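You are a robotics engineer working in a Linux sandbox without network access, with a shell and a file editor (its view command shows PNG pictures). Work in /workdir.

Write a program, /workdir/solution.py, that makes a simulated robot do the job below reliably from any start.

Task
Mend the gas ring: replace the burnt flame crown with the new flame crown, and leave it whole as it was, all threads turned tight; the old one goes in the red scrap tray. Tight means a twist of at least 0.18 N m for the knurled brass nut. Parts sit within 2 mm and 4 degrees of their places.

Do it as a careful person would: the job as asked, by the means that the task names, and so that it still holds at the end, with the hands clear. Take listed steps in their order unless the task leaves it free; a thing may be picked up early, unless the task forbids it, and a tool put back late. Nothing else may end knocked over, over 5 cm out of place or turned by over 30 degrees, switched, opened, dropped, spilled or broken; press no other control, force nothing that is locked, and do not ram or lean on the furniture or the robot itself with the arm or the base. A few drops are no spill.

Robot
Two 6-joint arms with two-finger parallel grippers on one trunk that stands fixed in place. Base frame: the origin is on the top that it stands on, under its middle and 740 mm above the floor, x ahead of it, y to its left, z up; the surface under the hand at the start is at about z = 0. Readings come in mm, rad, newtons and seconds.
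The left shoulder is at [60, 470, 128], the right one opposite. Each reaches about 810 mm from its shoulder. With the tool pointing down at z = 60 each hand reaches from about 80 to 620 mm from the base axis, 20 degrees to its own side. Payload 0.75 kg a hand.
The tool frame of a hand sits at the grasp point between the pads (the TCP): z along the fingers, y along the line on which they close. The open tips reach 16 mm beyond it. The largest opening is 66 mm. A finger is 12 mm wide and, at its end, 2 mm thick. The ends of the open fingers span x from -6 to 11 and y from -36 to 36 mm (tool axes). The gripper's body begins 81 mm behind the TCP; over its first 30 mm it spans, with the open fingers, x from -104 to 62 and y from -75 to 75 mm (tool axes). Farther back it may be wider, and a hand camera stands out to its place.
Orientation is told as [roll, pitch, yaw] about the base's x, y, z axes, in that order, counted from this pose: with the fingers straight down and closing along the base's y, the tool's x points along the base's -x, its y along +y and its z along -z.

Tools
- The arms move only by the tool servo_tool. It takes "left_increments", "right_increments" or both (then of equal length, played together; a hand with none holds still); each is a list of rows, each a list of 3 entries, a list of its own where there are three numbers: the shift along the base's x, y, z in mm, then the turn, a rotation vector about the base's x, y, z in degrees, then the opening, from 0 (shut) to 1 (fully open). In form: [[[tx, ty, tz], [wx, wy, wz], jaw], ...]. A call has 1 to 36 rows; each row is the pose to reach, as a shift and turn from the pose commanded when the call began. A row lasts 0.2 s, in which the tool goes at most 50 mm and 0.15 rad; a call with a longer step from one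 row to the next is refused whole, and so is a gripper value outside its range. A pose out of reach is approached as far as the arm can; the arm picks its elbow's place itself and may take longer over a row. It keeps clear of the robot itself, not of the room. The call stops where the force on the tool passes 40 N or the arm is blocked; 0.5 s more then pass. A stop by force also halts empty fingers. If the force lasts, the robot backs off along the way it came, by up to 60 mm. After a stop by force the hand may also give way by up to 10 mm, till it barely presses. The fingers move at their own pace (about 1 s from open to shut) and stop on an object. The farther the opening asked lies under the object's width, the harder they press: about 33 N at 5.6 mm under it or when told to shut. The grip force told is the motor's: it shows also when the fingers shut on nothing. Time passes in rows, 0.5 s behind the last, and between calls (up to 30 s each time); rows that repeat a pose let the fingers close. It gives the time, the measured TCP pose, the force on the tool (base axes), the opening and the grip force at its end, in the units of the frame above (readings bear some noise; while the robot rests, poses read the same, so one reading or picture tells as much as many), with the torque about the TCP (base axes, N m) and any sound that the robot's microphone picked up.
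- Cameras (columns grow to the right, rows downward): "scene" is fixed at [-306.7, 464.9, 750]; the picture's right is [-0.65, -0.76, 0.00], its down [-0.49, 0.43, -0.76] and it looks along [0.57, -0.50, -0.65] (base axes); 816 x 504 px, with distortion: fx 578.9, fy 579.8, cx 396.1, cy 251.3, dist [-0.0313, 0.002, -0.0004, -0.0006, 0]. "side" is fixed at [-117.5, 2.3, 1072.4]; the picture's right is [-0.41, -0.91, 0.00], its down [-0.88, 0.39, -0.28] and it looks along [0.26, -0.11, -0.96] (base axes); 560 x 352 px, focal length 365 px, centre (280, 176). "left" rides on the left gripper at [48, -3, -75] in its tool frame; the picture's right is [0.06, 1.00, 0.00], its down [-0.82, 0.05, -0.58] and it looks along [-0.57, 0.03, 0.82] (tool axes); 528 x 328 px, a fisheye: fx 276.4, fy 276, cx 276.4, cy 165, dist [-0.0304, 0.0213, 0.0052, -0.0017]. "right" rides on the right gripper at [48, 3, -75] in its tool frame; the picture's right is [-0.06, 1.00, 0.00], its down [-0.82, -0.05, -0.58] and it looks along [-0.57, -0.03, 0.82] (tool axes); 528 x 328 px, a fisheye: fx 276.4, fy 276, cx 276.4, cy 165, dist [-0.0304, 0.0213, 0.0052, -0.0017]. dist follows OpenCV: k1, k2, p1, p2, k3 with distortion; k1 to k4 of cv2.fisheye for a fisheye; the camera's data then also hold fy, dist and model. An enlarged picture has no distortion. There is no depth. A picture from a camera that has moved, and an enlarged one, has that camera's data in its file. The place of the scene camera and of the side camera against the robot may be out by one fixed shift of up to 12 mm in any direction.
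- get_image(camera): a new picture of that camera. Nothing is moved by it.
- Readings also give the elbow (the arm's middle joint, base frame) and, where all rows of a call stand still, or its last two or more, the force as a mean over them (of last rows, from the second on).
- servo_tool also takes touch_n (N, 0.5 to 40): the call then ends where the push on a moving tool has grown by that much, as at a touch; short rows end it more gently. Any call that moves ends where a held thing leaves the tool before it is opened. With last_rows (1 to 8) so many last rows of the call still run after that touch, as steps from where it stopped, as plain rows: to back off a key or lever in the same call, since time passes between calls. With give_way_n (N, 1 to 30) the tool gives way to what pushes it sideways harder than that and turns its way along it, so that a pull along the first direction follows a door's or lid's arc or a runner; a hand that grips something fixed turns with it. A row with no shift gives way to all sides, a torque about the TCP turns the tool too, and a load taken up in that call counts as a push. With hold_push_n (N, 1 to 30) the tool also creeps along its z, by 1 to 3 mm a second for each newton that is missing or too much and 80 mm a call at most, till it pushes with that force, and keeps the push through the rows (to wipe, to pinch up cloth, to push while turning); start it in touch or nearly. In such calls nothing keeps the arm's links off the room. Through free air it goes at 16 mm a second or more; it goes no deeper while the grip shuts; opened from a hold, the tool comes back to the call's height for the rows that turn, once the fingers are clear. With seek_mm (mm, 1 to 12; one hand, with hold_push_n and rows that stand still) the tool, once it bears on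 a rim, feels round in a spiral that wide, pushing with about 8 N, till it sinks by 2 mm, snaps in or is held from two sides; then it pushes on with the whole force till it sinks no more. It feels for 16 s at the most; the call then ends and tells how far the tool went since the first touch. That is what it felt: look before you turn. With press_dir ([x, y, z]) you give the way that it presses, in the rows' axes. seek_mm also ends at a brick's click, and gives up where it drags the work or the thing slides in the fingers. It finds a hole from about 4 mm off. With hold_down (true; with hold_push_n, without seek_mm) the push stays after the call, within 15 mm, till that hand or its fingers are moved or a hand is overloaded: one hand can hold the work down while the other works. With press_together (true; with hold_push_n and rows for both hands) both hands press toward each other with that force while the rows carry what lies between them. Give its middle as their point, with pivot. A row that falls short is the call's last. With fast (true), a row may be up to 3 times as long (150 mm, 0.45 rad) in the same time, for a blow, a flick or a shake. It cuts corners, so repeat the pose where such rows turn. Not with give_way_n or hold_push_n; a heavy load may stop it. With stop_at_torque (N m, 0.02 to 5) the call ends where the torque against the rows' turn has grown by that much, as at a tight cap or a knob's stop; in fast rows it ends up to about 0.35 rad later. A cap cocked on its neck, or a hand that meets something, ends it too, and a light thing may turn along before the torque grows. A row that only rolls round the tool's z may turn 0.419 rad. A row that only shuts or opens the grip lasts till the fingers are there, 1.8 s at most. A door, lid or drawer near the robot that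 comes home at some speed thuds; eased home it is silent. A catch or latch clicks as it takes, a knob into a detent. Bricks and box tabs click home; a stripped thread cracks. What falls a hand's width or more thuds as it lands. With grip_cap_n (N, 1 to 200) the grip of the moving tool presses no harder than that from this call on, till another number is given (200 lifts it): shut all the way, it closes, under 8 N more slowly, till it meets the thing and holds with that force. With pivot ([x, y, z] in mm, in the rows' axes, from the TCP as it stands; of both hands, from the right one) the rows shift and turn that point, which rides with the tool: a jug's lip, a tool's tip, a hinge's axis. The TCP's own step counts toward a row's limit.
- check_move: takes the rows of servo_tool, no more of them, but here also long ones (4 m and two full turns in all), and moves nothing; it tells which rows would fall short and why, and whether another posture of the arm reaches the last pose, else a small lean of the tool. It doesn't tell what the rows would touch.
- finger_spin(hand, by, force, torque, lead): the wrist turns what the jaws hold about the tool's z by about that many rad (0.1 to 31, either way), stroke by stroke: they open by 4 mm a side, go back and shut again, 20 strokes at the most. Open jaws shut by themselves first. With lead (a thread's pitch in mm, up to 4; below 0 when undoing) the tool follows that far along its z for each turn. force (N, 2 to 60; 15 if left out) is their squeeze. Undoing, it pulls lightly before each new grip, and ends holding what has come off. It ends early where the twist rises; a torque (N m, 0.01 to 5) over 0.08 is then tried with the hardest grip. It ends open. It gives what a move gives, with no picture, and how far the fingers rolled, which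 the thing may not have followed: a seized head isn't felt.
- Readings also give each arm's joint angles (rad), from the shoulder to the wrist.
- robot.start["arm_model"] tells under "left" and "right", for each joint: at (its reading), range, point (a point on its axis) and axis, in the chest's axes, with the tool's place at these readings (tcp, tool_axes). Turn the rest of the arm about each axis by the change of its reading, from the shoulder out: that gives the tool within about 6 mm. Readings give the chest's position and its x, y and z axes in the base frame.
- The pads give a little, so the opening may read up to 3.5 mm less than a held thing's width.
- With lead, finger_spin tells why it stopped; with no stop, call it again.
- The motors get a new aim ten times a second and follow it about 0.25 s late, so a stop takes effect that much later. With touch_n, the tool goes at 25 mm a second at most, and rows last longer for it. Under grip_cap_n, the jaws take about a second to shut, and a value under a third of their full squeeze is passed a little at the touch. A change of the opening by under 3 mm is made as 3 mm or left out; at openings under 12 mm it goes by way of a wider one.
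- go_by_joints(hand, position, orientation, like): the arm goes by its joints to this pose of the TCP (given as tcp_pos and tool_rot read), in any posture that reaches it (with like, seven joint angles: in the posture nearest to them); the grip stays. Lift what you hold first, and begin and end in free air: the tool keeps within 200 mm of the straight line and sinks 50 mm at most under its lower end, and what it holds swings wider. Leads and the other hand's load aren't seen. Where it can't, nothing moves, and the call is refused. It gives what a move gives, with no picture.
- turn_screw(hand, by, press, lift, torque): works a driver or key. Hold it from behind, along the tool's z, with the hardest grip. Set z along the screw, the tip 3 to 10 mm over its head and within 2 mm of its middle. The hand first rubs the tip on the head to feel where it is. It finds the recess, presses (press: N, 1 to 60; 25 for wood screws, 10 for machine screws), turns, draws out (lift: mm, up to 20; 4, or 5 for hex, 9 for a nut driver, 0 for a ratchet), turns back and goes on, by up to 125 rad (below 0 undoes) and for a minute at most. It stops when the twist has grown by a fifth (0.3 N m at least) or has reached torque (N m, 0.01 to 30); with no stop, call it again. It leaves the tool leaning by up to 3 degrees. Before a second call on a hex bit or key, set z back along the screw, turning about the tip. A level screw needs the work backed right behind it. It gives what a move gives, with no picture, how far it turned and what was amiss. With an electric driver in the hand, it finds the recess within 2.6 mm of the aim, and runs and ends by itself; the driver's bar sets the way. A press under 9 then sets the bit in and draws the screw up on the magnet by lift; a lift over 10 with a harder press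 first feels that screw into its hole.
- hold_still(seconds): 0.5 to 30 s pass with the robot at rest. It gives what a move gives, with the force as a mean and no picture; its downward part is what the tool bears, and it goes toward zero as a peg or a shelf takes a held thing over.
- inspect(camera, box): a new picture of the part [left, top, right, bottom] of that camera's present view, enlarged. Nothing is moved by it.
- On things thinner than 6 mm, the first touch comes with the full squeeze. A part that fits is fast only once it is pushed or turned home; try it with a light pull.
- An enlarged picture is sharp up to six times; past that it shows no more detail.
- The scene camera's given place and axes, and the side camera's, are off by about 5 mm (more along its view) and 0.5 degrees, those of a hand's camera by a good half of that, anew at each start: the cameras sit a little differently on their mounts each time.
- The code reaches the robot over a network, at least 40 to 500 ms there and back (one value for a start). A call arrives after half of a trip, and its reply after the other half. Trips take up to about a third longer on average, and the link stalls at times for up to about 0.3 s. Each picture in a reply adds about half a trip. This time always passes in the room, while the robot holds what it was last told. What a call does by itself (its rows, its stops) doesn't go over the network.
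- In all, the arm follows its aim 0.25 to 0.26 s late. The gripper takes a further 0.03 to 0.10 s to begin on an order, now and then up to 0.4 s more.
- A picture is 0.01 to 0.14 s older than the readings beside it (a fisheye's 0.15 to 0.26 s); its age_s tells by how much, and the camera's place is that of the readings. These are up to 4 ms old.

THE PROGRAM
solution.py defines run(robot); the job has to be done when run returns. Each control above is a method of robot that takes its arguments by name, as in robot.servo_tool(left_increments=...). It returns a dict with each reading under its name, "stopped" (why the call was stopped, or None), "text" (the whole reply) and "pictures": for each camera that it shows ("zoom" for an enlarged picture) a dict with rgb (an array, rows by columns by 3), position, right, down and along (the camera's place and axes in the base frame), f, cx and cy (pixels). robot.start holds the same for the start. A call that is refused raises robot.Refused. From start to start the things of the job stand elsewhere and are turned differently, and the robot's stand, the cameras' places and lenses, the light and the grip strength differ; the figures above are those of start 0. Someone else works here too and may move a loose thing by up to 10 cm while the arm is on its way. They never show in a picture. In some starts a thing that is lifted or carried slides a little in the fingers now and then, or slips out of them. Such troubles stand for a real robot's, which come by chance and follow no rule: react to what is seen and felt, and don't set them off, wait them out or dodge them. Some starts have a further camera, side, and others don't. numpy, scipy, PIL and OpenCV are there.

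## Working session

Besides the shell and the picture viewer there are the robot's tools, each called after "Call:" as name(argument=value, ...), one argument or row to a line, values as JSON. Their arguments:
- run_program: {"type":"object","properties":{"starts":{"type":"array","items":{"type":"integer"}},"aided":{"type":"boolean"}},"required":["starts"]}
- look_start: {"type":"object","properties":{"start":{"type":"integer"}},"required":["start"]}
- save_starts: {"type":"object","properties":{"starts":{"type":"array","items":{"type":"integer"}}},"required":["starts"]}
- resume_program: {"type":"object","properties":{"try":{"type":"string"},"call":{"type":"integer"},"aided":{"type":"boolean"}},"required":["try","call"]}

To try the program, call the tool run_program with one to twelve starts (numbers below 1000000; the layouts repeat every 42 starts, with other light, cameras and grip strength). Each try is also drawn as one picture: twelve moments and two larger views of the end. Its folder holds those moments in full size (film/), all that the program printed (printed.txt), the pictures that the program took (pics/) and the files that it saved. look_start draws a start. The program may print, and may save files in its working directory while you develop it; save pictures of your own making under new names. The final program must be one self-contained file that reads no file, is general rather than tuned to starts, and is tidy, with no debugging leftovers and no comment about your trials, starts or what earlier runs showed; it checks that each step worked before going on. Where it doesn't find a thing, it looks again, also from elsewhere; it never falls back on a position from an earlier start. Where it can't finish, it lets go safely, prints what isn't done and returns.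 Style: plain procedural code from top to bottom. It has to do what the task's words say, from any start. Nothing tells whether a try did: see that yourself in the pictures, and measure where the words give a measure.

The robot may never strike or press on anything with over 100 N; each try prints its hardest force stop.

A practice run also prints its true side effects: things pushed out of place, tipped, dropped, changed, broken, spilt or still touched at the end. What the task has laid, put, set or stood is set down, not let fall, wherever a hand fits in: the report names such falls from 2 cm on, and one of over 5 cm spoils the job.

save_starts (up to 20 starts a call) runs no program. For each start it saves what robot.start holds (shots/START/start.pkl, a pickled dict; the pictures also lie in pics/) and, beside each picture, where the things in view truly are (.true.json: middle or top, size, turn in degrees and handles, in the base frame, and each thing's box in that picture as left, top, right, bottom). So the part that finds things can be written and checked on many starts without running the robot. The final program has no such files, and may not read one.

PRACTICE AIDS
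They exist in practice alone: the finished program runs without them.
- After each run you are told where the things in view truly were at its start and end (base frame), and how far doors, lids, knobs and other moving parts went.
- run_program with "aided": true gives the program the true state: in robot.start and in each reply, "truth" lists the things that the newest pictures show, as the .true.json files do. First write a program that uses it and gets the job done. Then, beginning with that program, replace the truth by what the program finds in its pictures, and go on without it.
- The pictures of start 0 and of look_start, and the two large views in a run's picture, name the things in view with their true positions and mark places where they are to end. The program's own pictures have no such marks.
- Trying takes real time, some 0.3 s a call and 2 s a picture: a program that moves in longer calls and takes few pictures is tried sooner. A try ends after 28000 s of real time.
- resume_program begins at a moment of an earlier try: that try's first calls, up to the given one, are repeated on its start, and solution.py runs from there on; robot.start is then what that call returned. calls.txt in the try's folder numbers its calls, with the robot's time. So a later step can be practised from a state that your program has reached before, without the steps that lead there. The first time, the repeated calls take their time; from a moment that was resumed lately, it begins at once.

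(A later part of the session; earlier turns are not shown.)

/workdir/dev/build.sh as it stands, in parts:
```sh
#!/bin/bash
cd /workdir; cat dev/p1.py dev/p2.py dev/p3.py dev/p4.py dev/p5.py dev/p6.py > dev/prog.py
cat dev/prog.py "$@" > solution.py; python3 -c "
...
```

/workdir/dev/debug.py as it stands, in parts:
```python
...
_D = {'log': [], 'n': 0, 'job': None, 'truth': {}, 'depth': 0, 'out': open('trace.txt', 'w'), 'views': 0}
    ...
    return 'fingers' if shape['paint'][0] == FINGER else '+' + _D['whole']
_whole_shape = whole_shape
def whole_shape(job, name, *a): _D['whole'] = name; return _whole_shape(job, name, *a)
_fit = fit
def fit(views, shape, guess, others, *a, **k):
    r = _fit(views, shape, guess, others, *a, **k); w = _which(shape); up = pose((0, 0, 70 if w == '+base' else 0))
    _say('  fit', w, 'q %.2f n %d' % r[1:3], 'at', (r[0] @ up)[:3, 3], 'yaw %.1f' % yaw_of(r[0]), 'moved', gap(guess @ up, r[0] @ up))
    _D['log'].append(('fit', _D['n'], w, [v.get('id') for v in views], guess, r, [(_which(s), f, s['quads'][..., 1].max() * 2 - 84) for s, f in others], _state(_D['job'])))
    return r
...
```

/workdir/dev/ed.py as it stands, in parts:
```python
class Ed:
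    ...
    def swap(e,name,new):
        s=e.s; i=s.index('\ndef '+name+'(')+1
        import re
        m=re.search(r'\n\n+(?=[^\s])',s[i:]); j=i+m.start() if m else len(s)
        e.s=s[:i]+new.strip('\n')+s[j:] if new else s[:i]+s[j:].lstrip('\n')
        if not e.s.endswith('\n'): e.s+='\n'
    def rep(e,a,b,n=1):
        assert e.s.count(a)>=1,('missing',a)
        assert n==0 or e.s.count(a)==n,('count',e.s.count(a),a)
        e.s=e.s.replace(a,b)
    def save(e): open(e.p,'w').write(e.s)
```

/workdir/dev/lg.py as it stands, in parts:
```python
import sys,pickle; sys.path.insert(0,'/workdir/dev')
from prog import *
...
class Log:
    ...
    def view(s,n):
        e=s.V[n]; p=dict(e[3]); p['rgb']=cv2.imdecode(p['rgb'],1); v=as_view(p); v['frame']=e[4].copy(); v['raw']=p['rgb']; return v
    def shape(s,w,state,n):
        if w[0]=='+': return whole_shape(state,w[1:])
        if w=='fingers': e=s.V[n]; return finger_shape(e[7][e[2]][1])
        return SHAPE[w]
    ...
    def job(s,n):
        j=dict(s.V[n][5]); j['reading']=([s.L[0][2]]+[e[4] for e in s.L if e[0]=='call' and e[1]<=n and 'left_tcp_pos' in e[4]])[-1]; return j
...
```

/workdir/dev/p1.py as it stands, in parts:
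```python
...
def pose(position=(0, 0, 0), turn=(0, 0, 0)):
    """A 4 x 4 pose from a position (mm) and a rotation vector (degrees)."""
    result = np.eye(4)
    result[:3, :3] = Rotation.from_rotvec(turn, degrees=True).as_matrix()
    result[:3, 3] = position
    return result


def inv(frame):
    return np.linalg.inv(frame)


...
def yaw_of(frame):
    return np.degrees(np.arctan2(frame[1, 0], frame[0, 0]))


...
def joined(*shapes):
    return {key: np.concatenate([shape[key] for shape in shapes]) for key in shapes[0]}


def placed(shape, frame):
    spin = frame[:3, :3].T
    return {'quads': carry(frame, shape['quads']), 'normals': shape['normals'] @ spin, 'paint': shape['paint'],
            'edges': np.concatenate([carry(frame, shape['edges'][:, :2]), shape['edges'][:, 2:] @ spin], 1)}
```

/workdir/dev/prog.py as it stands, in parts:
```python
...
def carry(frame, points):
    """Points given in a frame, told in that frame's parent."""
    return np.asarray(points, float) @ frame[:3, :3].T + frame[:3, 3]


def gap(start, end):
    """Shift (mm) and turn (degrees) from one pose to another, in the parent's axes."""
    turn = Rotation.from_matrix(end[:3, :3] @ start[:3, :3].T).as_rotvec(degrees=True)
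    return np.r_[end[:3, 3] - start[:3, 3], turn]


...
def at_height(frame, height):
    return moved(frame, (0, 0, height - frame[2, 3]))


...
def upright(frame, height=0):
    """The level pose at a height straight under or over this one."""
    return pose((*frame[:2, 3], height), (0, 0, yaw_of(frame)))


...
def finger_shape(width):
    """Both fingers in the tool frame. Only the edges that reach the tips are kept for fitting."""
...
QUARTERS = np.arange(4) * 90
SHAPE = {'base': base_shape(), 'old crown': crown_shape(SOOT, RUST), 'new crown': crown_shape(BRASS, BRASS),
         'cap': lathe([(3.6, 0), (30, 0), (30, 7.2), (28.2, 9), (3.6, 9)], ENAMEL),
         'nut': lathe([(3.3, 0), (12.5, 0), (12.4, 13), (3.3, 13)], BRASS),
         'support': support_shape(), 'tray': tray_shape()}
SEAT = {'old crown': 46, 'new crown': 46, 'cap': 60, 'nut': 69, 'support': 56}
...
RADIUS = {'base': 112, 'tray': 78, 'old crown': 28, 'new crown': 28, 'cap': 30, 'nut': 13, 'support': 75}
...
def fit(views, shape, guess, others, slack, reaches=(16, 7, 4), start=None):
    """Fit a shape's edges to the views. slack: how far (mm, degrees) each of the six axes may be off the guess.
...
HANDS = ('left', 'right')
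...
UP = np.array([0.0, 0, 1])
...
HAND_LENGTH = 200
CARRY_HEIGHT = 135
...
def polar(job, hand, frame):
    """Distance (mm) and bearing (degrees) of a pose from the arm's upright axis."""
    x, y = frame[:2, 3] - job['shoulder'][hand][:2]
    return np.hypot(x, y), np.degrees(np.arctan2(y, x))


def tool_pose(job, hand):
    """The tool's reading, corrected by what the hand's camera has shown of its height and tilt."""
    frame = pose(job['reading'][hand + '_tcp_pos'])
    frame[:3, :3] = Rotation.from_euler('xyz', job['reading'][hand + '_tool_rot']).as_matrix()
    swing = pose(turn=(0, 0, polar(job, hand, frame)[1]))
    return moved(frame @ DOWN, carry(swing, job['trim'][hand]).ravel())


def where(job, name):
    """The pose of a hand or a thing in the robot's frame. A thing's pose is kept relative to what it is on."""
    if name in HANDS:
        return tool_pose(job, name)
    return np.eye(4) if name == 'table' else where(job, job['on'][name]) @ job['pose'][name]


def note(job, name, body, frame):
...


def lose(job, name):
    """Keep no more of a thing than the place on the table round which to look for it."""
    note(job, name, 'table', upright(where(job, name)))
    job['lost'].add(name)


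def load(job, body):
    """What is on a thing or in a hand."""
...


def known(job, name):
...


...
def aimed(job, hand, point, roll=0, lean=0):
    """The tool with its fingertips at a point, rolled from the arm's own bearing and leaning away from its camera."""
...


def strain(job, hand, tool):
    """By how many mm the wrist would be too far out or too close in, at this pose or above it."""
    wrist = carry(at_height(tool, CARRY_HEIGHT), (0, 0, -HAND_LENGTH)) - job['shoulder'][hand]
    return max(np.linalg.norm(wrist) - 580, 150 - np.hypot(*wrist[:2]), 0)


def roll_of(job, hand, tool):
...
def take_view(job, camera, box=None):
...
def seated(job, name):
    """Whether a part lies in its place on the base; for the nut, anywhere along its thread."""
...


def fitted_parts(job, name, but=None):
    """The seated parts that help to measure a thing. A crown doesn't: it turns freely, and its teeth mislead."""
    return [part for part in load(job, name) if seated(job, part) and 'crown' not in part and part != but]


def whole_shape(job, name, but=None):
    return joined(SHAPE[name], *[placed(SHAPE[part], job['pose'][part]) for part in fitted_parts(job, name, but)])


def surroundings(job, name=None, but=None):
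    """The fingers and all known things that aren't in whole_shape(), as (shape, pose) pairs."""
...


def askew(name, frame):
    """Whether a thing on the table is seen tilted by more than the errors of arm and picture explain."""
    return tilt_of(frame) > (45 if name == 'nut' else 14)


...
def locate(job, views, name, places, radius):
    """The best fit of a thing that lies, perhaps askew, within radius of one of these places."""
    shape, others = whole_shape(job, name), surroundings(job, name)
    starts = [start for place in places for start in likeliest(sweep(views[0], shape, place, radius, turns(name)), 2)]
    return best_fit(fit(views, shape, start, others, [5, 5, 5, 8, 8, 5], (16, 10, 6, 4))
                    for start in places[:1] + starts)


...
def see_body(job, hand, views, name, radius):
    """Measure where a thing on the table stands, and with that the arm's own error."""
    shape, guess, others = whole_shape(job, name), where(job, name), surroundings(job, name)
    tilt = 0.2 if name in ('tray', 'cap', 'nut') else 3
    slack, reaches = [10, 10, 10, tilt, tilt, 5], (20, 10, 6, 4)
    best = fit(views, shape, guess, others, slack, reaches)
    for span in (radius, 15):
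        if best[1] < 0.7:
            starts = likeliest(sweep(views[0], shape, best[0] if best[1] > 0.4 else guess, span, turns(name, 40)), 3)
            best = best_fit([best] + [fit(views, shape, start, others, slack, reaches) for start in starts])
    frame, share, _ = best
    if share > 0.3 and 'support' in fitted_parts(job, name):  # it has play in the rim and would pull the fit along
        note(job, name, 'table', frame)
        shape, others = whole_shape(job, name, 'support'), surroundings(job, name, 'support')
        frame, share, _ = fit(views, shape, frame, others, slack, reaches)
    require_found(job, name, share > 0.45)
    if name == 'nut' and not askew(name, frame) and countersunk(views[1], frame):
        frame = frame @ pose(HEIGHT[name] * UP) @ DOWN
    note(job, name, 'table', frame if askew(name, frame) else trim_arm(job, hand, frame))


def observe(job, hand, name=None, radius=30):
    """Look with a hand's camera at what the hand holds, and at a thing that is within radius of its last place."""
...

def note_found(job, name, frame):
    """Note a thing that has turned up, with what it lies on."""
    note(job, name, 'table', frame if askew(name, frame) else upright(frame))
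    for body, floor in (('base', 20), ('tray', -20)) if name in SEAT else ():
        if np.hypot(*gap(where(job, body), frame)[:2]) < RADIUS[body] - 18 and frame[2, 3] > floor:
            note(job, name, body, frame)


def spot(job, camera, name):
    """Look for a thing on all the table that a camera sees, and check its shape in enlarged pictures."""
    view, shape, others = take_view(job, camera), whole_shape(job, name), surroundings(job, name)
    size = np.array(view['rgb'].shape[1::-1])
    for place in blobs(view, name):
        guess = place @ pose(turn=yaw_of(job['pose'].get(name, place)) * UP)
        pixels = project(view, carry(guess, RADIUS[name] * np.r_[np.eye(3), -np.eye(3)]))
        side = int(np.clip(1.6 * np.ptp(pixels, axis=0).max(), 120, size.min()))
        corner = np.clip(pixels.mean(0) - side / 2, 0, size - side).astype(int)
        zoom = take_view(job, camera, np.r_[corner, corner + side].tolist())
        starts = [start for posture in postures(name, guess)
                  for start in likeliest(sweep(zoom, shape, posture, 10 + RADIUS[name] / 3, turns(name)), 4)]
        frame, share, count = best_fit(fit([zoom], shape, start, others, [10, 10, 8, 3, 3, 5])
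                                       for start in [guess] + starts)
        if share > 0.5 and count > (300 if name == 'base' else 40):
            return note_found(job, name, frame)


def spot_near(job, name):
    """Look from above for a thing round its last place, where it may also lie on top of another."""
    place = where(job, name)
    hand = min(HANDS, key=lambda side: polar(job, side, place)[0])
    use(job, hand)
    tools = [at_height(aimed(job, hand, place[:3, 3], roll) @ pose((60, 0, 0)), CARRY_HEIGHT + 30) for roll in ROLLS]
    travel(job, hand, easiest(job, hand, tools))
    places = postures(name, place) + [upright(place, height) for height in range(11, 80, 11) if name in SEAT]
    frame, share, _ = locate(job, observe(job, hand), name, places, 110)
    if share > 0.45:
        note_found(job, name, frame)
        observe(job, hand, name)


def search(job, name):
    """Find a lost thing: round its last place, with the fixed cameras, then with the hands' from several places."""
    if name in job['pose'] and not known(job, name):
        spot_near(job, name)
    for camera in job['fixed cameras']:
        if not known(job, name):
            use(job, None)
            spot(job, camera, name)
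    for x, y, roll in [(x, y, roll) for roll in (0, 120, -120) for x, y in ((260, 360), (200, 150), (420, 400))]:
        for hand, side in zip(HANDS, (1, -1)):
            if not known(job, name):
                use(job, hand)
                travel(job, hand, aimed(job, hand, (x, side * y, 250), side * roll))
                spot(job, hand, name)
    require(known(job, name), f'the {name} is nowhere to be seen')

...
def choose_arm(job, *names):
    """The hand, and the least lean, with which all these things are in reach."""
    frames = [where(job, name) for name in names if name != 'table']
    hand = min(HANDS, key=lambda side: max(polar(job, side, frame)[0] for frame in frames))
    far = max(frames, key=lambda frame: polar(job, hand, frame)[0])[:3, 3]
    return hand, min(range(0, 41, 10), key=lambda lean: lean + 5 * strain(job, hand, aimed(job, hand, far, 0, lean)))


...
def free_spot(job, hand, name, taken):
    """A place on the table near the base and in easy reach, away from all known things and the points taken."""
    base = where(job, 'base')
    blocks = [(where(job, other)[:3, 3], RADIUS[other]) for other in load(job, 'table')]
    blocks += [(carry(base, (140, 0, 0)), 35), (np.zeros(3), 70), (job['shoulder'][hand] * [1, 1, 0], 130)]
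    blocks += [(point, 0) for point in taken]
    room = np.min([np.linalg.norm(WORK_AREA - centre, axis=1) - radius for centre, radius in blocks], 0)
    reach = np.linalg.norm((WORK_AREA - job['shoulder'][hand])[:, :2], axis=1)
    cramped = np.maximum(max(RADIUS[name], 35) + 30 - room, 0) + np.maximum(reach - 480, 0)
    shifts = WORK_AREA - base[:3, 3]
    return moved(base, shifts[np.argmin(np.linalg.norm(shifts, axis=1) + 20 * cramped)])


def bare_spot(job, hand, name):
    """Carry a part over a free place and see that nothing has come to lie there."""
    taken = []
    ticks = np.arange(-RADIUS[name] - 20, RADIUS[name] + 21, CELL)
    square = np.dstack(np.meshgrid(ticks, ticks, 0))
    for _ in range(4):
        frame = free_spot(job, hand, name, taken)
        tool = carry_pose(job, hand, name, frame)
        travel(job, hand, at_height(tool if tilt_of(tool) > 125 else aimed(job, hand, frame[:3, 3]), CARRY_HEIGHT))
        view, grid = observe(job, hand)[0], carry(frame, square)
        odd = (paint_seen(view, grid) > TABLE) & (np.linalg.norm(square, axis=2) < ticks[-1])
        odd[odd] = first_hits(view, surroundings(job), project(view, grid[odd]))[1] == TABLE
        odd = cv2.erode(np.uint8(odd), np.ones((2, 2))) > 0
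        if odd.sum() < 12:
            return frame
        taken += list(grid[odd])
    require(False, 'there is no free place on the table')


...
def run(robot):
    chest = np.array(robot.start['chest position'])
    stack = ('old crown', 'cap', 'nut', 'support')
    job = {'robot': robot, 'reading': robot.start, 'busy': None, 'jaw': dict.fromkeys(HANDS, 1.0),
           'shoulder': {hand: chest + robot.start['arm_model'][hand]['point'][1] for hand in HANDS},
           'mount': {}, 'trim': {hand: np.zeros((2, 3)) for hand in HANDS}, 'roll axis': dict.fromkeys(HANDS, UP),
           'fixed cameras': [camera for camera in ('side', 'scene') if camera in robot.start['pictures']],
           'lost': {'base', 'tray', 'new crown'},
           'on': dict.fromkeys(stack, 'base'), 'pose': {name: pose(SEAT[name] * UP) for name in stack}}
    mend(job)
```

```bash
cd /workdir; export OPENBLAS_NUM_THREADS=1; grep -n "fit +base" runs/037_start103/trace.txt | head -6 | cut -c1-130; python3 dev/lg.py 0.9 2 037_start103:7,8,18,61
```

```text
29:   8      fit +base q 0.32 n 348 at [338.92 -76.48  75.2 ] yaw 1.6 moved [8.92 1.52 5.2  0.03 0.24 1.6 ]
30:   8      fit +base q 0.80 n 364 at [342.9  -79.65  73.36] yaw -119.1 moved [-6.47  6.65  3.36 -0.14 -0.03  0.86]
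31:   8      fit +base q 0.81 n 324 at [342.54 -79.35  73.51] yaw -29.2 moved [-6.83  6.96  3.51 -0.13  0.02  0.82]
32:   8      fit +base q 0.80 n 332 at [342.49 -79.24  73.57] yaw -29.1 moved [-9.65  7.06  3.57 -0.12  0.01 -4.13]
33:   8      fit +base q 0.71 n 375 at [342.17 -79.04  73.69] yaw 150.8 moved [-7.2   7.27  3.69 -0.13  0.01  0.84]
50:  19       fit +base q 0.04 n 1474 at [340.92 -79.67  77.86] yaw -31.5 moved [-1.6  -0.17  7.86 -2.7  -0.96 -2.33]
```

View /tmp/m.png

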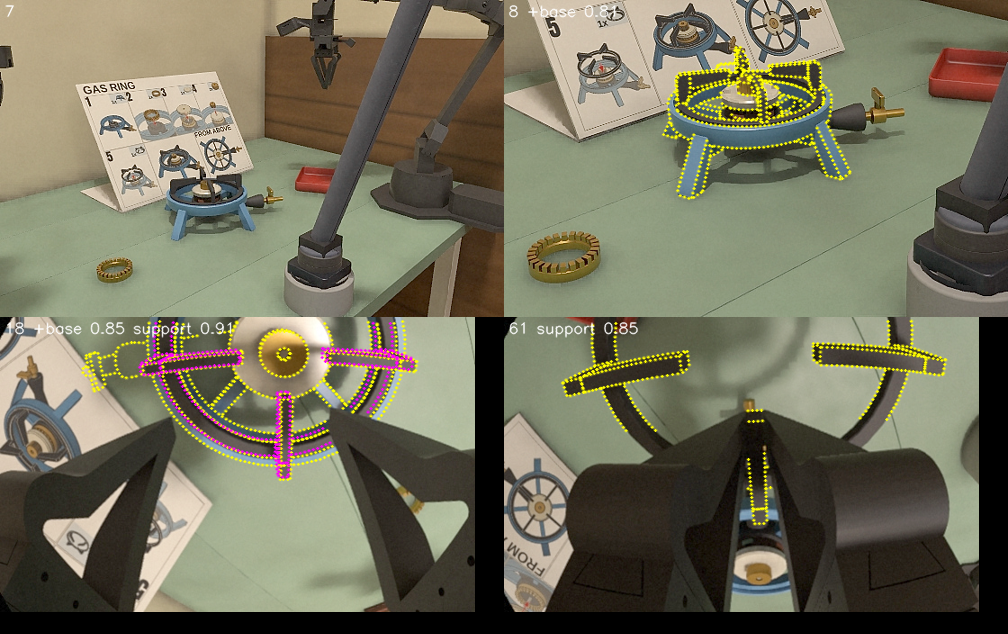

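```bash
cd /workdir; export OPENBLAS_NUM_THREADS=1; ls shots | tr '\n' ' '; cat > dev/heading.py <<'E'
# how clearly does each view tell the four quarter turns of the base apart
import sys,glob,copy; sys.path.insert(0,'/workdir/dev')
from lg import *
for run in sys.argv[1:]:
    g=Log(run); F=[f for f in g.F if f[2]=='+base']; out=[]
    ns=sorted(set(f[1] for f in F if f[5][1]>0.5))[:3]
    for n in ns:
        f=max([f for f in F if f[1]==n],key=lambda f:f[5][1]); views=[g.view(k) for k in f[3]]; job=g.job(f[3][-1]); true=g.V[f[3][-1]][6]['ring'][2]
        fr=f[5][0]; q=int(round(((true-yaw_of(fr)+180)%360-180)/90)); shape,others=whole_shape(job,'base'),surroundings(job,'base')
        R=[fit(views,shape,fr@pose(turn=(q+k)*90*UP),others,[10,10,8,3,3,5],(4,)) for k in range(4)]
        s=[r[2]*(r[1]-0.4) for r in R]; out.append('%s%s %4.0f'%(g.V[f[3][-1]][2][:2],'!' if q else ' ',s[0]-max(s[1:])))
    print(run[5:].replace('start',''),' '.join(out),end=' | ')
E
python3 dev/heading.py runs/03[3467]_*
```

```text
0 1 10 11 12 13 14 15 16 17 18 19 2 20 21 22 23 24 25 26 27 28 29 3 4 5 6 7 8 9 033_16 si    46 le    76 le   104 | 033_26 si    42 le    77 le    90 | 033_3 si    50 le    86 le    57 | 033_4 si    25 le    42 le    55 | 033_5 si    39 le    60 le    60 | 033_6 si    41 le    83 le    75 | 034_49 si    45 le    64 le    67 | 034_51 si    40 ri    22 ri    57 | 034_52 si    32 ri    44 ri    36 | 034_53 si    44 ri    38 ri    42 | 034_54 si    52 le    87 le    83 | 034_55 si    48 ri    51 ri    53 | 034_59 si    40 ri    47 ri    53 | 034_60 si    34 le    79 le    63 | 034_63 si    31 le    38 le    32 | 034_64 si    35 le    90 le    75 | 036_56 si    16 le    76 le    74 | 036_59 si    37 ri    41 ri    60 | 036_61 si    29 ri    75 ri    60 | 036_62 si    44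 le    81 le    76 | 036_65 si    51 le    53 le    58 | 036_66 si    43 ri    57 ri    60 | 036_67 si    43 le    63 le    80 | 036_69 si    45 ri    54 ri    56 | 036_70 si    37 le    85 le    93 | 036_71 si    45 ri    44 ri    52 | 037_103 si!   18 ri!   24 ri!   29 | 037_105 si    23 le    32 le    65 | 037_109 si    40 le    78 le    82 | 037_111 si    56 ri    51 ri    52 | 037_113 si    47 ri    46 ri    30 | 037_84 si    30 ri    -3 ri    26 | 037_85 si    43 ri    48 ri    35 | 037_86 si    61 ri    35 ri    36 | 037_88 si    36 le    58 le    40 | 037_92 si    52 ri    67 ri    50 | 037_96 si    55 le    72 le    91 | 037_99 si    38 ri    41 ri    26 | 
```

```bash
cd /workdir; sed -n 1165,1176p runs/037_start111/trace.txt | cut -c1-140; sed -n 1182,1225p runs/037_start111/trace.txt | grep "part nut" | cut -c1-130; echo; grep "part nut\|TROUBLE\|lift " runs/037_start96/trace.txt | awk '$1>150 && $1<330' | cut -c1-120
```

```text
 731       fit nut q 0.54 n 134 at [253.06 -71.18  69.52] yaw -36.0 moved [ 0.16  0.87 -1.42 -0.68  0.59 -0.23]
 731       fit +nut q 0.55 n 132 at [252.65 -71.44  69.01] yaw -35.8 moved [-0.24  0.61 -1.94 -1.36  1.64 -0.05]
 731       fit +nut q 0.71 n 95 at [254.4  -70.14  71.48] yaw -36.8 moved [ 0.81  0.51  0.54  2.16 -1.96 -1.02]
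 731       fit +nut q 0.54 n 136 at [254.13 -70.38  71.18] yaw -34.9 moved [ 1.94  0.96  3.24  1.28 -1.35  0.84]
 731       fit +nut q 0.64 n 105 at [253.92 -70.44  70.77] yaw -36.0 moved [-1.07 -0.49 -3.17  1.47 -1.09 -0.25]
 731       part nut [ 0.05  2.44 71.48] tilt 2.9 yaw -0.9 False ([255.0, -73.0], [69.0, 82.0], 114.0, 0)
 731    observe  right nut
 733       fit +base q 0.79 n 742 at [252.74 -71.81  69.79] yaw -35.9 moved [-0.2   0.27 -0.21  0.15 -0.06 -0.03]
 733       trim [1.19 0.32 1.74]
 733       fit nut q 0.66 n 132 at [253.73 -70.16  70.76] yaw -36.6 moved [-0.43 -0.2  -0.72 -0.87  0.92  0.17]
 733       part nut [-0.19  2.02 70.76] tilt 1.7 yaw -0.7 False ([255.0, -73.0], [69.0, 82.0], 114.0, 0)
 733   TROUBLE the nut is not on its stud
 745       part nut [-0.14 -0.01 72.17] tilt 0.0 yaw 0.4 True ([255.0, -73.0], [69.0, 82.0], 114.0, 0)
 748       part nut [-0.08 -0.   72.13] tilt 0.0 yaw -0.3 True ([255.0, -73.0], [69.0, 82.0], 114.0, 0)
 753       part nut [-0.06  0.02 71.61] tilt 0.0 yaw 0.1 True ([255.0, -73.0], [69.0, 82.0], 114.0, 0)
 772       part nut [-0.03  0.02 71.21] tilt 0.0 yaw 0.3 True ([255.0, -73.0], [69.0, 82.0], 114.0, 0)

 153       part nut [ 0.11 -0.15 73.44] tilt 0.0 yaw 0.2 True ([248.0, 56.0], [73.0, 86.0], 10.0, 0)
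 159       part nut [ 0.09 -0.1  74.35] tilt 0.0 yaw -0.1 True ([248.0, 56.0], [74.0, 87.0], -49.0, 0)
 165       part nut [ 0.09 -0.11 75.16] tilt 0.0 yaw -0.3 True ([248.0, 56.0], [75.0, 88.0], -109.0, 0)
 171       part nut [-0.02 -0.13 75.44] tilt 0.0 yaw -0.1 True ([248.0, 56.0], [75.0, 88.0], -170.0, 0)
 174   lift  left nut
 181   TROUBLE the nut slipped out of the fingers
 192       part nut [-0.   -0.1  75.07] tilt 0.0 yaw -0.1 True ([248.0, 56.0], [75.0, 88.0], -170.0, 0)
 196       part nut [-0.   -0.19 75.51] tilt 0.0 yaw -0.2 True ([248.0, 56.0], [75.0, 88.0], -170.0, 0)
 199       part nut [ 0.02 -0.2  75.67] tilt 0.0 yaw 0.2 True ([248.0, 56.0], [75.0, 88.0], -170.0, 0)
 210       part nut [ 0.1  -0.18 75.7 ] tilt 0.0 yaw 0.1 True ([248.0, 56.0], [75.0, 88.0], -170.0, 0)
 216   TROUBLE stopped in row 7 (left hand): the held thing left the tool; the commanded pose is now the measured one
 225       part nut [-0.01 -0.15 75.87] tilt 0.0 yaw 0.1 True ([249.0, 47.0], [75.0, 88.0], -177.0, 0)
 229       part nut [ 0.   -0.16 75.98] tilt 0.0 yaw 0.1 True ([249.0, 47.0], [75.0, 88.0], -177.0, 0)
 240       part nut [ 0.12 -0.23 75.67] tilt 0.0 yaw -0.2 True ([249.0, 47.0], [75.0, 88.0], -177.0, 0)
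 244   TROUBLE stopped in row 12 (left hand): the held thing left the tool; the commanded pose is now the measured one
 253       part nut [-0.   -0.17 76.06] tilt 0.0 yaw 0.2 True ([251.0, 44.0], [75.0, 88.0], -167.0, 0)
 257       part nut [-0.   -0.16 76.32] tilt 0.0 yaw 0.3 True ([251.0, 44.0], [75.0, 88.0], -167.0, 0)
 268       part nut [ 0.07 -0.16 75.12] tilt 0.0 yaw -0.1 True ([251.0, 44.0], [75.0, 88.0], -167.0, 0)
 276       part nut [-0.04 -0.14 75.38] tilt 0.0 yaw 0.0 True ([251.0, 44.0], [75.0, 88.0], 132.0, 0)
 281   lift  left nut
```

```bash
cd /workdir; export OPENBLAS_NUM_THREADS=1; python3 dev/steps.py runs/037_start96 left 211 220 | cut -c1-165; awk '$1>=211 && $1<=220' runs/037_start96/trace.txt | grep "TRUE \(ring\|nut\)" | cut -c1-90;  python3 dev/lg.py 0.8 3 037_start111:731,745,772
```

```text
211 3.6 3 cmd [ -1.4  -0.1 -14.1  -0.7  -0.5  -0.2] mov [  0.1   0.6 -12.7  -0.7  -0.5  -0.0] F [  2.3  -3.4   0.7] 38.0
212 1.6 3 cmd [ -1.5  -0.7  -0.0  -0.2   0.4   0.0] mov [ -2.6  -0.7  -0.1  -0.2   0.4   0.0] F [  1.2  -3.2   0.6] 38.0
213 1.6 3 cmd [  1.1   0.0  -0.0   0.0  -0.3   0.0] mov [ -0.2   0.1  -0.1  -0.0  -0.0  -0.1] F [  1.8  -3.2  -0.6] 38.0
214 1.6 3 cmd [  1.3  -0.1  -0.0  -0.0  -0.4   0.0] mov [  0.8   0.5  -0.2   0.2  -0.2  -0.1] F [  0.6   0.5   0.1] 38.0
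215 2.0 3 cmd [  0.0   0.0   0.0   0.0   0.0   0.0] mov [  0.0  -0.5   0.1  -0.0  -0.3   0.1] F [  1.1  -1.7   0.5] 24.3
216 2.5 16 cmd [  0.0   0.0   0.8  -1.8   1.3 300.0] mov [  6.6   7.4   0.8   1.0  -3.3 113.5] F [ -0.1   0.4  -0.4] 0.0
217 1.7 3 cmd [  0.0   0.0   0.0   0.0   0.0   0.0] mov [ -0.1   0.6  -0.1   0.1   0.1  -0.5] F [ -0.8   1.6  -0.3] 10.0
218 1.8 4 cmd [  0.0   0.0  38.3   0.0   0.0   0.0] mov [ -0.1   0.2  28.0   1.2   0.6   0.2] F [ -0.3  -0.1  -2.6] 10.0
219 2.3 3 cmd [  0.0   0.0   0.0   0.0   0.0   0.0] mov [  0.3  -0.8   1.7  -0.3  -0.2  -0.0] F [  0.3  -0.4  -1.9] 66.0
220 1.7 0 cmd [  0.0   0.0   0.0   0.0   0.0   0.0] mov [  0.1  -0.1   0.5  -0.1  -0.1  -0.0] F [ -0.2  -0.7  -1.9] 66.0
 216       TRUE ring ([266.0, 11.0], [0.0, 81.0], -64.0, 0)
 216       TRUE nut ([249.0, 47.0], [75.0, 88.0], -177.0, 0)
```

View /tmp/m.png

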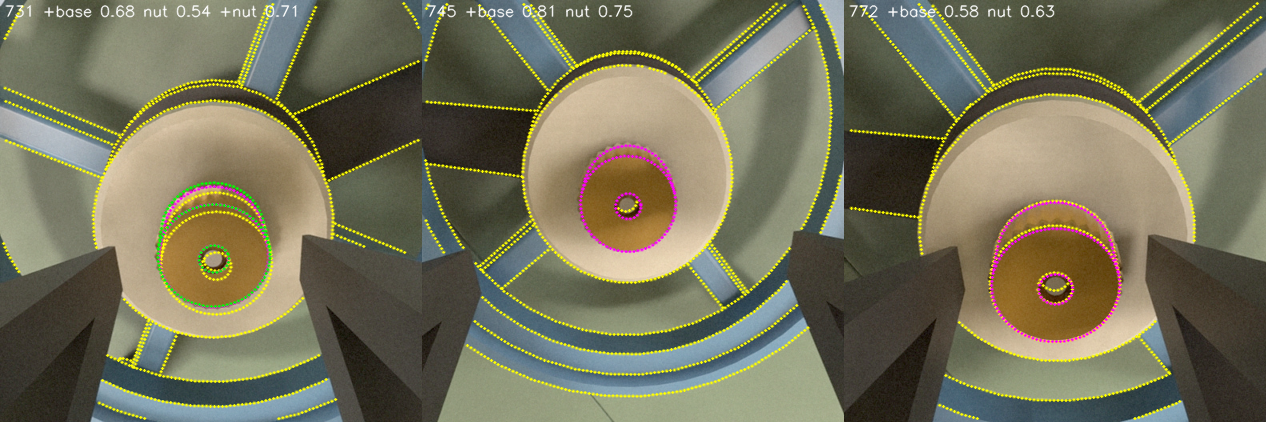

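```bash
cd /workdir; export OPENBLAS_NUM_THREADS=1; cat > dev/nuth.py <<'E'
# error of the nut's height on its thread, for several ways of fitting the base
import sys,copy; sys.path.insert(0,'/workdir/dev')
from lg import *
allr=[]
for run in sys.argv[1:]:
    g=Log(run); R=[]
    for e in g.L:
        if e[0]!='enter' or e[2]!='observe' or e[3][2:3]!=['nut']: continue
        n=e[1]+1
        if n+1 not in g.V: continue
        job=copy.deepcopy(g.job(n)); tr=g.V[n+1][6]['nut']
        if job['on']['nut']!='base' or tr[1][0]<68 or tr[3]>3: continue
        F=[f for f in g.F if f[1]==n+1 and f[2]=='+base']
        if not F: continue
        base=max(F,key=lambda f:f[5][1])[5][0]; views=[g.view(n),g.view(n+1)]; row=[]
        fingers=surroundings(job)[:2]; z0=np.clip(job['pose']['nut'][2,3],69,75)
        parts={p:job['pose'][p] for p in load(job,'base')}
        for leave in (None,['nut'],['nut','cap']):
            b=base
            if leave:
                inn=[p for p in parts if 'crown' not in p and p not in leave]
                b=fit(views,joined(SHAPE['base'],*[placed(SHAPE[p],parts[p]) for p in inn]),base,fingers+[(SHAPE[p],base@parts[p]) for p in parts if p not in inn],[10,10,10,3,3,5],(10,6,4))[0]
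            oth=fingers+[(SHAPE['base'],b)]+[(SHAPE[p],b@parts[p]) for p in parts if p!='nut']
            f=fit(views,SHAPE['nut'],b@pose(z0*UP),oth,[0.1,0.1,3,0.01,0.01,2],(12,6,4))[0]
            row.append((inv(b)@f)[2,3]-tr[1][0])
        R.append(row+[tool_pose(job,e[3][1])[2,3]<118])
    R=np.array(R); allr.append(R); R=R[R[:,3]>0,:3]
    print(run[5:],len(R),'mean',R.mean(0),'sd',R.std(0),'max',abs(R).max(0),flush=True)
R=np.concatenate(allr)
for near in (1,0): r=R[R[:,3]==near,:3]; print('near' if near else 'far','rms',np.sqrt((r**2).mean(0)),'max',abs(r).max(0))
E
(timeout 550 python3 dev/nuth.py runs/037_start{111,96,99,88} > /tmp/a.txt 2>&1 &) ; timeout 550 python3 dev/nuth.py runs/036_start{66,67,62,59} > /tmp/b.txt 2>&1; sleep 20; cat /tmp/a.txt /tmp/b.txt; grep "part nut" runs/037_start111/trace.txt | awk '$1>660 && $1<735' | cut -c1-120
```

```text
037_start111 28 mean [ 0.03 -0.11 -0.06] sd [0.94 0.8  0.31] max [2.59 2.03 0.74]
037_start96 26 mean [ 0.47  0.38 -0.09] sd [0.35 0.28 0.27] max [1.26 0.9  0.61]
037_start99 22 mean [0.39 0.37 0.04] sd [0.44 0.36 0.24] max [1.17 1.12 0.43]
037_start88 26 mean [ 0.11  0.03 -0.04] sd [0.88 0.69 0.35] max [1.6  1.2  0.64]
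near rms [0.78 0.65 0.3 ] max [2.59 2.03 0.74]
far rms [1.28 1.65 1.12] max [3.14 3.53 1.84]
036_start66 23 mean [ 0.57  0.7  -0.17] sd [0.42 0.72 0.24] max [1.55 1.86 0.7 ]
036_start67 25 mean [ 0.34  0.29 -0.1 ] sd [0.45 0.55 0.3 ] max [1.02 1.38 0.75]
036_start62 26 mean [-0.03 -0.13 -0.04] sd [0.73 0.59 0.28] max [1.23 1.11 0.6 ]
036_start59 23 mean [ 0.41  0.45 -0.02] sd [0.37 0.32 0.28] max [1.31 1.04 0.59]
near rms [0.64 0.71 0.29] max [1.55 1.86 0.75]
far rms [0.64 0.69 0.73] max [1.58 1.56 1.25]
 663       part nut [-0.03 -0.   74.93] tilt 0.0 yaw 0.2 True ([255.0, -74.0], [74.0, 87.0], -162.0, 0)
 673       part nut [-0.01  0.01 74.09] tilt 0.0 yaw 0.2 True ([255.0, -74.0], [73.0, 86.0], -100.0, 0)
 679       part nut [-0.02  0.01 73.26] tilt 0.0 yaw 0.0 True ([255.0, -74.0], [73.0, 86.0], -41.0, 0)
 689       part nut [-0.03  0.06 71.98] tilt 0.0 yaw -0.1 True ([255.0, -74.0], [72.0, 85.0], 20.0, 0)
 696       part nut [-0.03  0.01 71.47] tilt 0.0 yaw -0.5 True ([255.0, -74.0], [71.0, 84.0], 80.0, 0)
 703       part nut [-0.01  0.05 70.48] tilt 0.0 yaw 0.1 True ([255.0, -74.0], [70.0, 83.0], 140.0, 0)
 709       part nut [-0.04  0.03 69.77] tilt 0.0 yaw 0.4 True ([255.0, -74.0], [69.0, 82.0], -159.0, 0)
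 719       part nut [-0.06  0.   70.46] tilt 0.0 yaw 0.0 True ([255.0, -73.0], [69.0, 82.0], 114.0, 0)
 722       part nut [-0.05  0.01 70.94] tilt 0.0 yaw 0.2 True ([255.0, -73.0], [69.0, 82.0], 114.0, 0)
 731       part nut [ 0.05  2.44 71.48] tilt 2.9 yaw -0.9 False ([255.0, -73.0], [69.0, 82.0], 114.0, 0)
 733       part nut [-0.19  2.02 70.76] tilt 1.7 yaw -0.7 False ([255.0, -73.0], [69.0, 82.0], 114.0, 0)
```

```bash
cd /workdir; export OPENBLAS_NUM_THREADS=1; for k in 4 5 6; do cp dev/p$k.py dev/old/p${k}_037.py; done
cat > /tmp/e.py <<'E'
import sys; sys.path.insert(0,'dev')
from ed import Ed
e=Ed('dev/p4.py')
e.swap('strain','''
def strain(job, hand, tool):
    """By how many mm the wrist would be out of reach, or so close in that the elbow stands out to the side."""
    x, y, z = carry(at_height(tool, CARRY_HEIGHT), (0, 0, -HAND_LENGTH)) - job['shoulder'][hand]
    return max(np.linalg.norm((x, y, z)) - 580, 165 - np.hypot(x, abs(y) - 65), 0)
''')
e.rep("""    job['lost'].add(name)
""","""    job['lost'].add(name)
    job['just lost'] = name
""")
e.save()

e=Ed('dev/p5.py')
e.swap('fitted_parts','''
def surroundings(job, *names):
    """The fingers and all known things but the named ones, as (shape, pose) pairs."""
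    return ([(finger_shape(job['reading'][hand + '_width']), tool_pose(job, hand)) for hand in HANDS]
            + [(SHAPE[other], where(job, other)) for other in job['on'] if known(job, other) and other not in names])
''')
i=e.s.index('def whole_shape('); j=e.s.index('def askew(')
e.s=e.s[:i]+'''def assembly(job, name):
    """The shape of a thing with its seated parts, and their surroundings. A crown's teeth would only mislead."""
    parts = [part for part in load(job, name) if seated(job, part) and 'crown' not in part]
    shape = joined(SHAPE[name], *[placed(SHAPE[part], job['pose'][part]) for part in parts])
    return shape, surroundings(job, name, *parts)


'''+e.s[j:]
e.rep("    shape, others = whole_shape(job, name), surroundings(job, name)\n","    shape, others = assembly(job, name)\n")
e.rep("    shape, guess, others = whole_shape(job, name), where(job, name), surroundings(job, name)\n    tilt = 0.2 if",
      "    shape, others = assembly(job, name)\n    guess, tilt = where(job, name), 0.2 if")
e.rep("""    if share > 0.3 and 'support' in fitted_parts(job, name):  # it has play in the rim and would pull the fit along
        note(job, name, 'table', frame)
        shape, others = whole_shape(job, name, 'support'), surroundings(job, name, 'support')
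        frame, share, _ = fit(views, shape, frame, others, slack, reaches)
""","""    if name == 'base' and share > 0.3:  # its parts help to find it, but they have play: it is measured alone
        note(job, name, 'table', frame)
        frame, share, _ = fit(views, SHAPE[name], frame, surroundings(job, name), slack, reaches[1:])
""")
e.rep("""    view, shape, others = take_view(job, camera), whole_shape(job, name), surroundings(job, name)
""","""    view = take_view(job, camera)
    shape, others = assembly(job, name)
""")
e.swap('note_found','''
def best_quarter(job, views, frame):
    """Only the pipe tells the quarter turns of the base apart: the pose that explains the most edges."""
    shape, others = assembly(job, 'base')
    results = [fit(views, shape, frame @ pose(turn=angle * UP), others, np.ones(6), (4,)) for angle in QUARTERS]
    return max(results, key=lambda result: (result[1] - 0.4) * result[2])[0]


def note_found(job, views, name, frame):
    """Note a thing that has turned up, with what it lies on."""
    if name == 'base':
        frame = best_quarter(job, views, frame)
    note(job, name, 'table', frame if askew(name, frame) else upright(frame))
    for body, floor in (('base', 20), ('tray', -20)) if name in SEAT else ():
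        if np.hypot(*gap(where(job, body), frame)[:2]) < RADIUS[body] - 18 and frame[2, 3] > floor:
            note(job, name, body, frame)
''')
e.rep("return note_found(job, name, frame)","return note_found(job, [zoom], name, frame)")
e.rep("""    frame, share, _ = locate(job, observe(job, hand), name, places, 110)
    if share > 0.45:
        note_found(job, name, frame)
""","""    views = observe(job, hand)
    frame, share, _ = locate(job, views, name, places, 110)
    if share > 0.45:
        note_found(job, views, name, frame)
""")
e.rep("""    if name in job['pose'] and not known(job, name):
        spot_near(job, name)
""","""    if name == job['just lost']:
        job['just lost'] = None
        spot_near(job, name)
""")
e.save()

e=Ed('dev/p6.py')
e.rep("""    far = max(frames, key=lambda frame: polar(job, hand, frame)[0])[:3, 3]
    return hand, min(range(0, 41, 10), key=lambda lean: lean + 5 * strain(job, hand, aimed(job, hand, far, 0, lean)))
""","""    leans = np.arange(-20, 41, 10)
    strains = [max(strain(job, hand, aimed(job, hand, frame[:3, 3], 0, lean)) for frame in frames) for lean in leans]
    return hand, leans[np.argmin(abs(leans) / 5 + strains)]
""")
e.rep("""    blocks += [(carry(base, (140, 0, 0)), 35), (np.zeros(3), 70), (job['shoulder'][hand] * [1, 1, 0], 130)]
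    blocks += [(point, 0) for point in taken]
""","""    blocks += [(carry(base, (140, 0, 0)), 35), (np.zeros(3), 70)] + [(point, 0) for point in taken]
""")
e.rep("""    cramped = np.maximum(max(RADIUS[name], 35) + 30 - room, 0) + np.maximum(reach - 480, 0)
""","""    cramped = np.maximum(max(RADIUS[name], 35) + 30 - room, 0) + abs(reach - np.clip(reach, 235, 480))
""")
e.rep('''    """Carry a part over a free place and see that nothing has come to lie there."""
    taken = []
''','''    """Carry a part over a free place that hasn't been tried yet, and see that nothing has come to lie there."""
    taken = list(job['places tried'])
''')
e.rep("""        if odd.sum() < 12:
""","""        if odd.sum() < 12:
            job['places tried'].append(frame[:3, 3])
""")
e.rep("""           'lost': {'base', 'tray', 'new crown'},
""","""           'lost': {'base', 'tray', 'new crown'}, 'just lost': None, 'places tried': [],
""")
e.save()
e=Ed('dev/debug.py')
e.rep("_whole_shape = whole_shape\ndef whole_shape(job, name, *a): _D['whole'] = name; return _whole_shape(job, name, *a)","_assembly = assembly\ndef assembly(job, name): _D['whole'] = name; return _assembly(job, name)")
e.rep("70 if w == '+base' else 0","70 if 'base' in w else 0")
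e.save()
e=Ed('dev/lg.py'); e.rep("whole_shape(state,w[1:])","assembly(state,w[1:])[0]"); e.save()
E
python3 /tmp/e.py && dev/build.sh dev/debug.py; grep -n "whole_shape\|fitted_parts" dev/prog.py dev/debug.py
python3 dev/supeval.py runs/033_start{6,26,16} runs/034_start{59,51,64} runs/036_start{61,66} | cut -c1-130
cat > /tmp/fs.py <<'E'
import sys,glob,copy; sys.path.insert(0,'/workdir/dev')
from lg import *
out=[]
for run in sorted(glob.glob('runs/03[3467]_*')):
    g=Log(run); s=[]
    f=max([f for f in g.F if f[2]=='+base' and f[1]==min(x[1] for x in g.F if x[2]=='+base' and x[5][1]>0.5)],key=lambda f:f[5][1])
    q=best_quarter(g.job(f[3][0]),[g.view(f[3][0])],f[5][0]); d=(yaw_of(q)-g.V[f[3][0]][6]['ring'][2]+180)%360-180
    if abs(d)>5: print('HEADING',run,d)
    for e in g.L:
        if e[0]=='enter' and e[2]=='free_spot':
            job=e[4]; h,name=e[3][1:3]; p=free_spot(job,h,name,[])[:3,3]; base=where(job,'base')
            room=min([np.linalg.norm((p-where(job,o)[:3,3])[:2])-RADIUS[o] for o in load(job,'table')]+[np.linalg.norm(p-carry(base,(140,0,0)))-35,np.linalg.norm(p)-70])-max(RADIUS[name],35)
            out.append((round(room),round(polar(job,h,pose(p))[0]),name,run[14:]))
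print(sorted(out)[:6]); o=sorted(out,key=lambda x:x[1]); print(o[:4],o[-3:])
E
python3 /tmp/fs.py
```

```text
1218 dev/prog.py
unused: ['run'] long lines: []
033_start6 held -0.1 -1.0 seen  0.4  0.2 |0.4| yaw  0.2 T  0.9 -0.2 vs nut [1. 0.] True +0.54 b0.80 s0.87 s0.73
033_start26 held  0.8 -0.7 seen  0.9 -0.3 |1.0| yaw -0.4 T  0.8 -0.5 vs nut [1. 0.] True +0.79 b0.84 s0.85 s0.79
033_start16 held  0.2 -1.1 seen  0.5 -1.1 |1.3| yaw  0.1 T  1.0 -1.0 vs nut [ 1. -1.] True +0.82 b0.90 s0.84 s0.77
034_start59 held  0.8  0.4 seen -0.4 -1.5 |1.6| yaw  0.1 T -0.1 -1.9 vs nut [ 0. -2.] False +0.46 b0.77 s0.90 s0.77
034_start51 held  0.1 -0.0 seen  0.1  0.4 |0.4| yaw  0.4 T -0.7  0.6 vs nut [0. 0.] True +0.86 b0.93 s0.95 s0.81
034_start64 held -0.3 -0.3 seen -0.1  0.2 |0.2| yaw  0.1 T  0.5  0.8 vs nut [1. 0.] True +0.65 b0.90 s0.90 s0.80
036_start61 held -0.0  0.5 seen  0.2  0.2 |0.3| yaw  1.3 T -0.9  0.4 vs nut [-1.  1.] True +0.77 b0.94 s0.90 s0.78
036_start61 held  0.4  0.1 seen  0.7  0.1 |0.7| yaw  0.3 T  0.1  0.4 vs nut [0. 0.] True +0.76 b0.90 s0.87 s0.71
036_start66 held  0.9 -0.5 seen  1.4 -0.4 |1.4| yaw  0.8 T  1.2 -0.4 vs nut [ 1. -1.] True +0.86 b0.91 s0.92 s0.79
[(19, 424, 'cap', '85'), (23, 236, 'cap', '71'), (26, 375, 'cap', '49'), (27, 481, 'cap', '61'), (28, 313, 'cap', '66'), (29, 404, 'nut', '6')]
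[(31, 236, 'cap', '6'), (23, 236, 'cap', '71'), (30, 238, 'support', '26'), (31, 238, 'support', '69')] [(34, 457, 'cap', '70'), (32, 478, 'nut', '113'), (27, 481, 'cap', '61')]
```

```bash
cd /workdir; export OPENBLAS_NUM_THREADS=1; sleep 3; timeout 570 python3 dev/tobs.py runs/037_start{111,109,96} runs/036_start{67,65} | grep " base  *[0-9]\|not where\|jump" | cut -c1-130
```

```text
runs/037_start96 435 the new crown is not where it was
runs/036_start67 431 the new crown is not where it was
runs/036_start65 275 yaw jump -128 -> -133
runs/036_start65 370 yaw jump -134 -> -128
support table   held base      20 wide 0 0.82/471(96:32) 0.83/395(67:32) 0.87/416(65:40) med 0.90
nut table       held base      80 wide 0 0.74/539(09:123) 0.77/537(67:112) 0.77/534(67:164) med 0.86
cap table       held base      20 wide 0 0.79/670(11:223) 0.80/712(11:217) 0.83/607(67:320) med 0.89
old crown tray  held base      20 wide 0 0.74/707(96:388) 0.74/708(09:312) 0.75/694(65:298) med 0.84
new crown base  body base      28 wide 3 0.76/657(67:507) 0.77/689(67:477) 0.78/651(09:396) med 0.89
new crown base  held base      33 wide 0 0.75/659(67:507) 0.77/648(09:396) 0.80/669(11:424) med 0.88
cap base        body base      28 wide 1 0.81/659(11:484) 0.82/563(67:576) 0.82/553(65:475) med 0.89
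cap base        held base      33 wide 0 0.80/661(11:484) 0.83/553(65:475) 0.83/564(67:576) med 0.89
nut base        body base      28 wide 8 0.85/648(11:611) 0.85/704(11:628) 0.85/669(11:604) med 0.92
nut base        held base      124 wide 0 0.75/558(65:666) 0.75/566(65:672) 0.75/506(67:703) med 0.84
support base    body base      20 wide 0 0.78/633(65:820) 0.78/672(65:844) 0.82/646(65:809) med 0.87
support base    held base      24 wide 0 0.80/306(65:820) 0.82/326(65:844) 0.82/259(67:900) med 0.89
```

```bash
cd /workdir; export OPENBLAS_NUM_THREADS=1; awk '$1>=272 && $1<=300' runs/036_start65/trace.txt | grep "fit +base" | cut -c1-135; python3 dev/lg.py 0.9 2 036_start65:275,276
cat > /tmp/yw.py <<'E'
import sys,glob; sys.path.insert(0,'/workdir/dev')
from lg import *
for run in sys.argv[1:]:
    g=Log(run); best={}
    for f in g.F:
        if 'base' in f[2] and len(f[3])==2 and (f[1] not in best or f[2]=='base' or f[5][1]>best[f[1]][5][1]): best[f[1]]=f
    d={n:(yaw_of(f[5][0])-g.V[n][6]['ring'][2]+45)%90-45 for n,f in best.items()}
    bad=['%d:%.1f'%x for x in d.items() if abs(x[1])>3.5]
    print(run[5:].replace('start',''),'%.1f..%.1f'%(min(d.values()),max(d.values())),*bad[:3],end=' | ')
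E
python3 /tmp/yw.py runs/03[3467]_*
```

```text
 276       fit +base q 0.88 n 569 at [249.27  78.52  73.39] yaw -133.4 moved [-10.3   -0.33   3.39   2.7    2.71  -5.59]
 280       fit +base q 0.92 n 601 at [252.47  74.76  70.36] yaw -133.6 moved [ 0.43 -0.72  0.36 -0.29  0.22 -0.22]
 285       fit +base q 0.82 n 687 at [253.33  74.96  70.31] yaw -133.8 moved [ 0.6  -0.13  0.31 -0.12  0.05 -0.18]
 298       fit +base q 0.75 n 693 at [253.98  75.32  70.04] yaw -133.9 moved [ 0.64  0.31  0.04 -0.12 -0.06 -0.12]
033_16 -1.6..2.6 | 033_26 -1.8..0.5 | 033_3 -41.5..43.0 18:-3.6 21:-3.6 25:-3.6 | 033_4 -0.3..1.5 | 033_5 -1.3..6.4 76:6.2 79:6.1 93:6.3 | 033_6 -0.0..3.0 | 034_49 -2.7..2.1 | 034_51 -4.3..0.4 379:-3.8 382:-3.8 390:-4.1 | 034_52 -5.5..0.9 22:-4.1 26:-4.1 33:-4.4 | 034_53 -4.8..-1.3 373:-4.8 376:-4.7 380:-4.6 | 034_54 -1.7..2.4 | 034_55 0.7..2.9 | 034_59 -0.9..2.3 | 034_60 -3.3..-1.4 | 034_63 -5.2..7.0 17:-4.8 21:-4.8 26:-4.8 | 034_64 -1.0..0.8 | 036_56 -3.3..3.3 | 036_59 -0.9..1.9 | 036_61 -2.0..1.0 | 036_62 -6.0..2.7 19:-4.2 23:-4.1 27:-4.5 | 036_65 -5.9..1.0 276:-5.4 280:-5.6 285:-5.8 | 036_66 1.6..4.2 16:3.9 19:3.9 23:3.9 | 036_67 1.4..3.3 | 036_69 -0.4..0.5 | 036_70 -0.4..0.5 | 036_71 -3.6..-0.5 752:-3.5 787:-3.6 | 037_103 0.1..0.4 | 037_105 -5.6..6.6 19:-4.8 22:-4.9 26:-4.9 | 037_109 1.2..3.3 | 037_111 -0.3..0.4 | 037_113 -3.7..-0.5 18:-3.6 21:-3.6 232:-3.6 | 037_84 0.1..5.7 20:5.7 23:5.6 27:5.3 | 037_85 -7.3..-5.5 18:-5.6 22:-5.5 27:-5.7 | 037_86 -8.2..-1.8 20:-7.5 23:-7.5 27:-7.6 | 037_88 -0.1..1.8 | 037_92 -3.6..-0.1 37:-3.5 118:-3.5 126:-3.6 | 037_96 -1.7..2.9 | 037_99 -1.6..1.2 | Traceback (most recent call last):
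  File "/workdir/dev/lg.py", line 40, in <module>
    ims+=[g.draw(int(n),float(sys.argv[1])) for n in ns.split(',')]
          ~~~~~~^^^^^^^^^^^^^^^^^^^^^^^^^^^
  File "/workdir/dev/lg.py", line 26, in draw
    pts,nrm,paint=outline(v,s.shape(w,f[7],n),f[5][0],others,5)
                            ~~~~~~~^^^^^^^^^^
  File "/workdir/dev/lg.py", line 11, in shape
    if w[0]=='+': return assembly(state,w[1:])[0]
                         ~~~~~~~~^^^^^^^^^^^^^
  File "/workdir/dev/prog.py", line 606, in assembly
    return shape, surroundings(job, name, *parts)
                  ~~~~~~~~~~~~^^^^^^^^^^^^^^^^^^^
  File "/workdir/dev/prog.py", line 598, in surroundings
    return ([(finger_shape(job['reading'][hand + '_width']), tool_pose(job, hand)) for hand in HANDS]
                           ~~~^^^^^^^^^^^
KeyError: 'reading'
```

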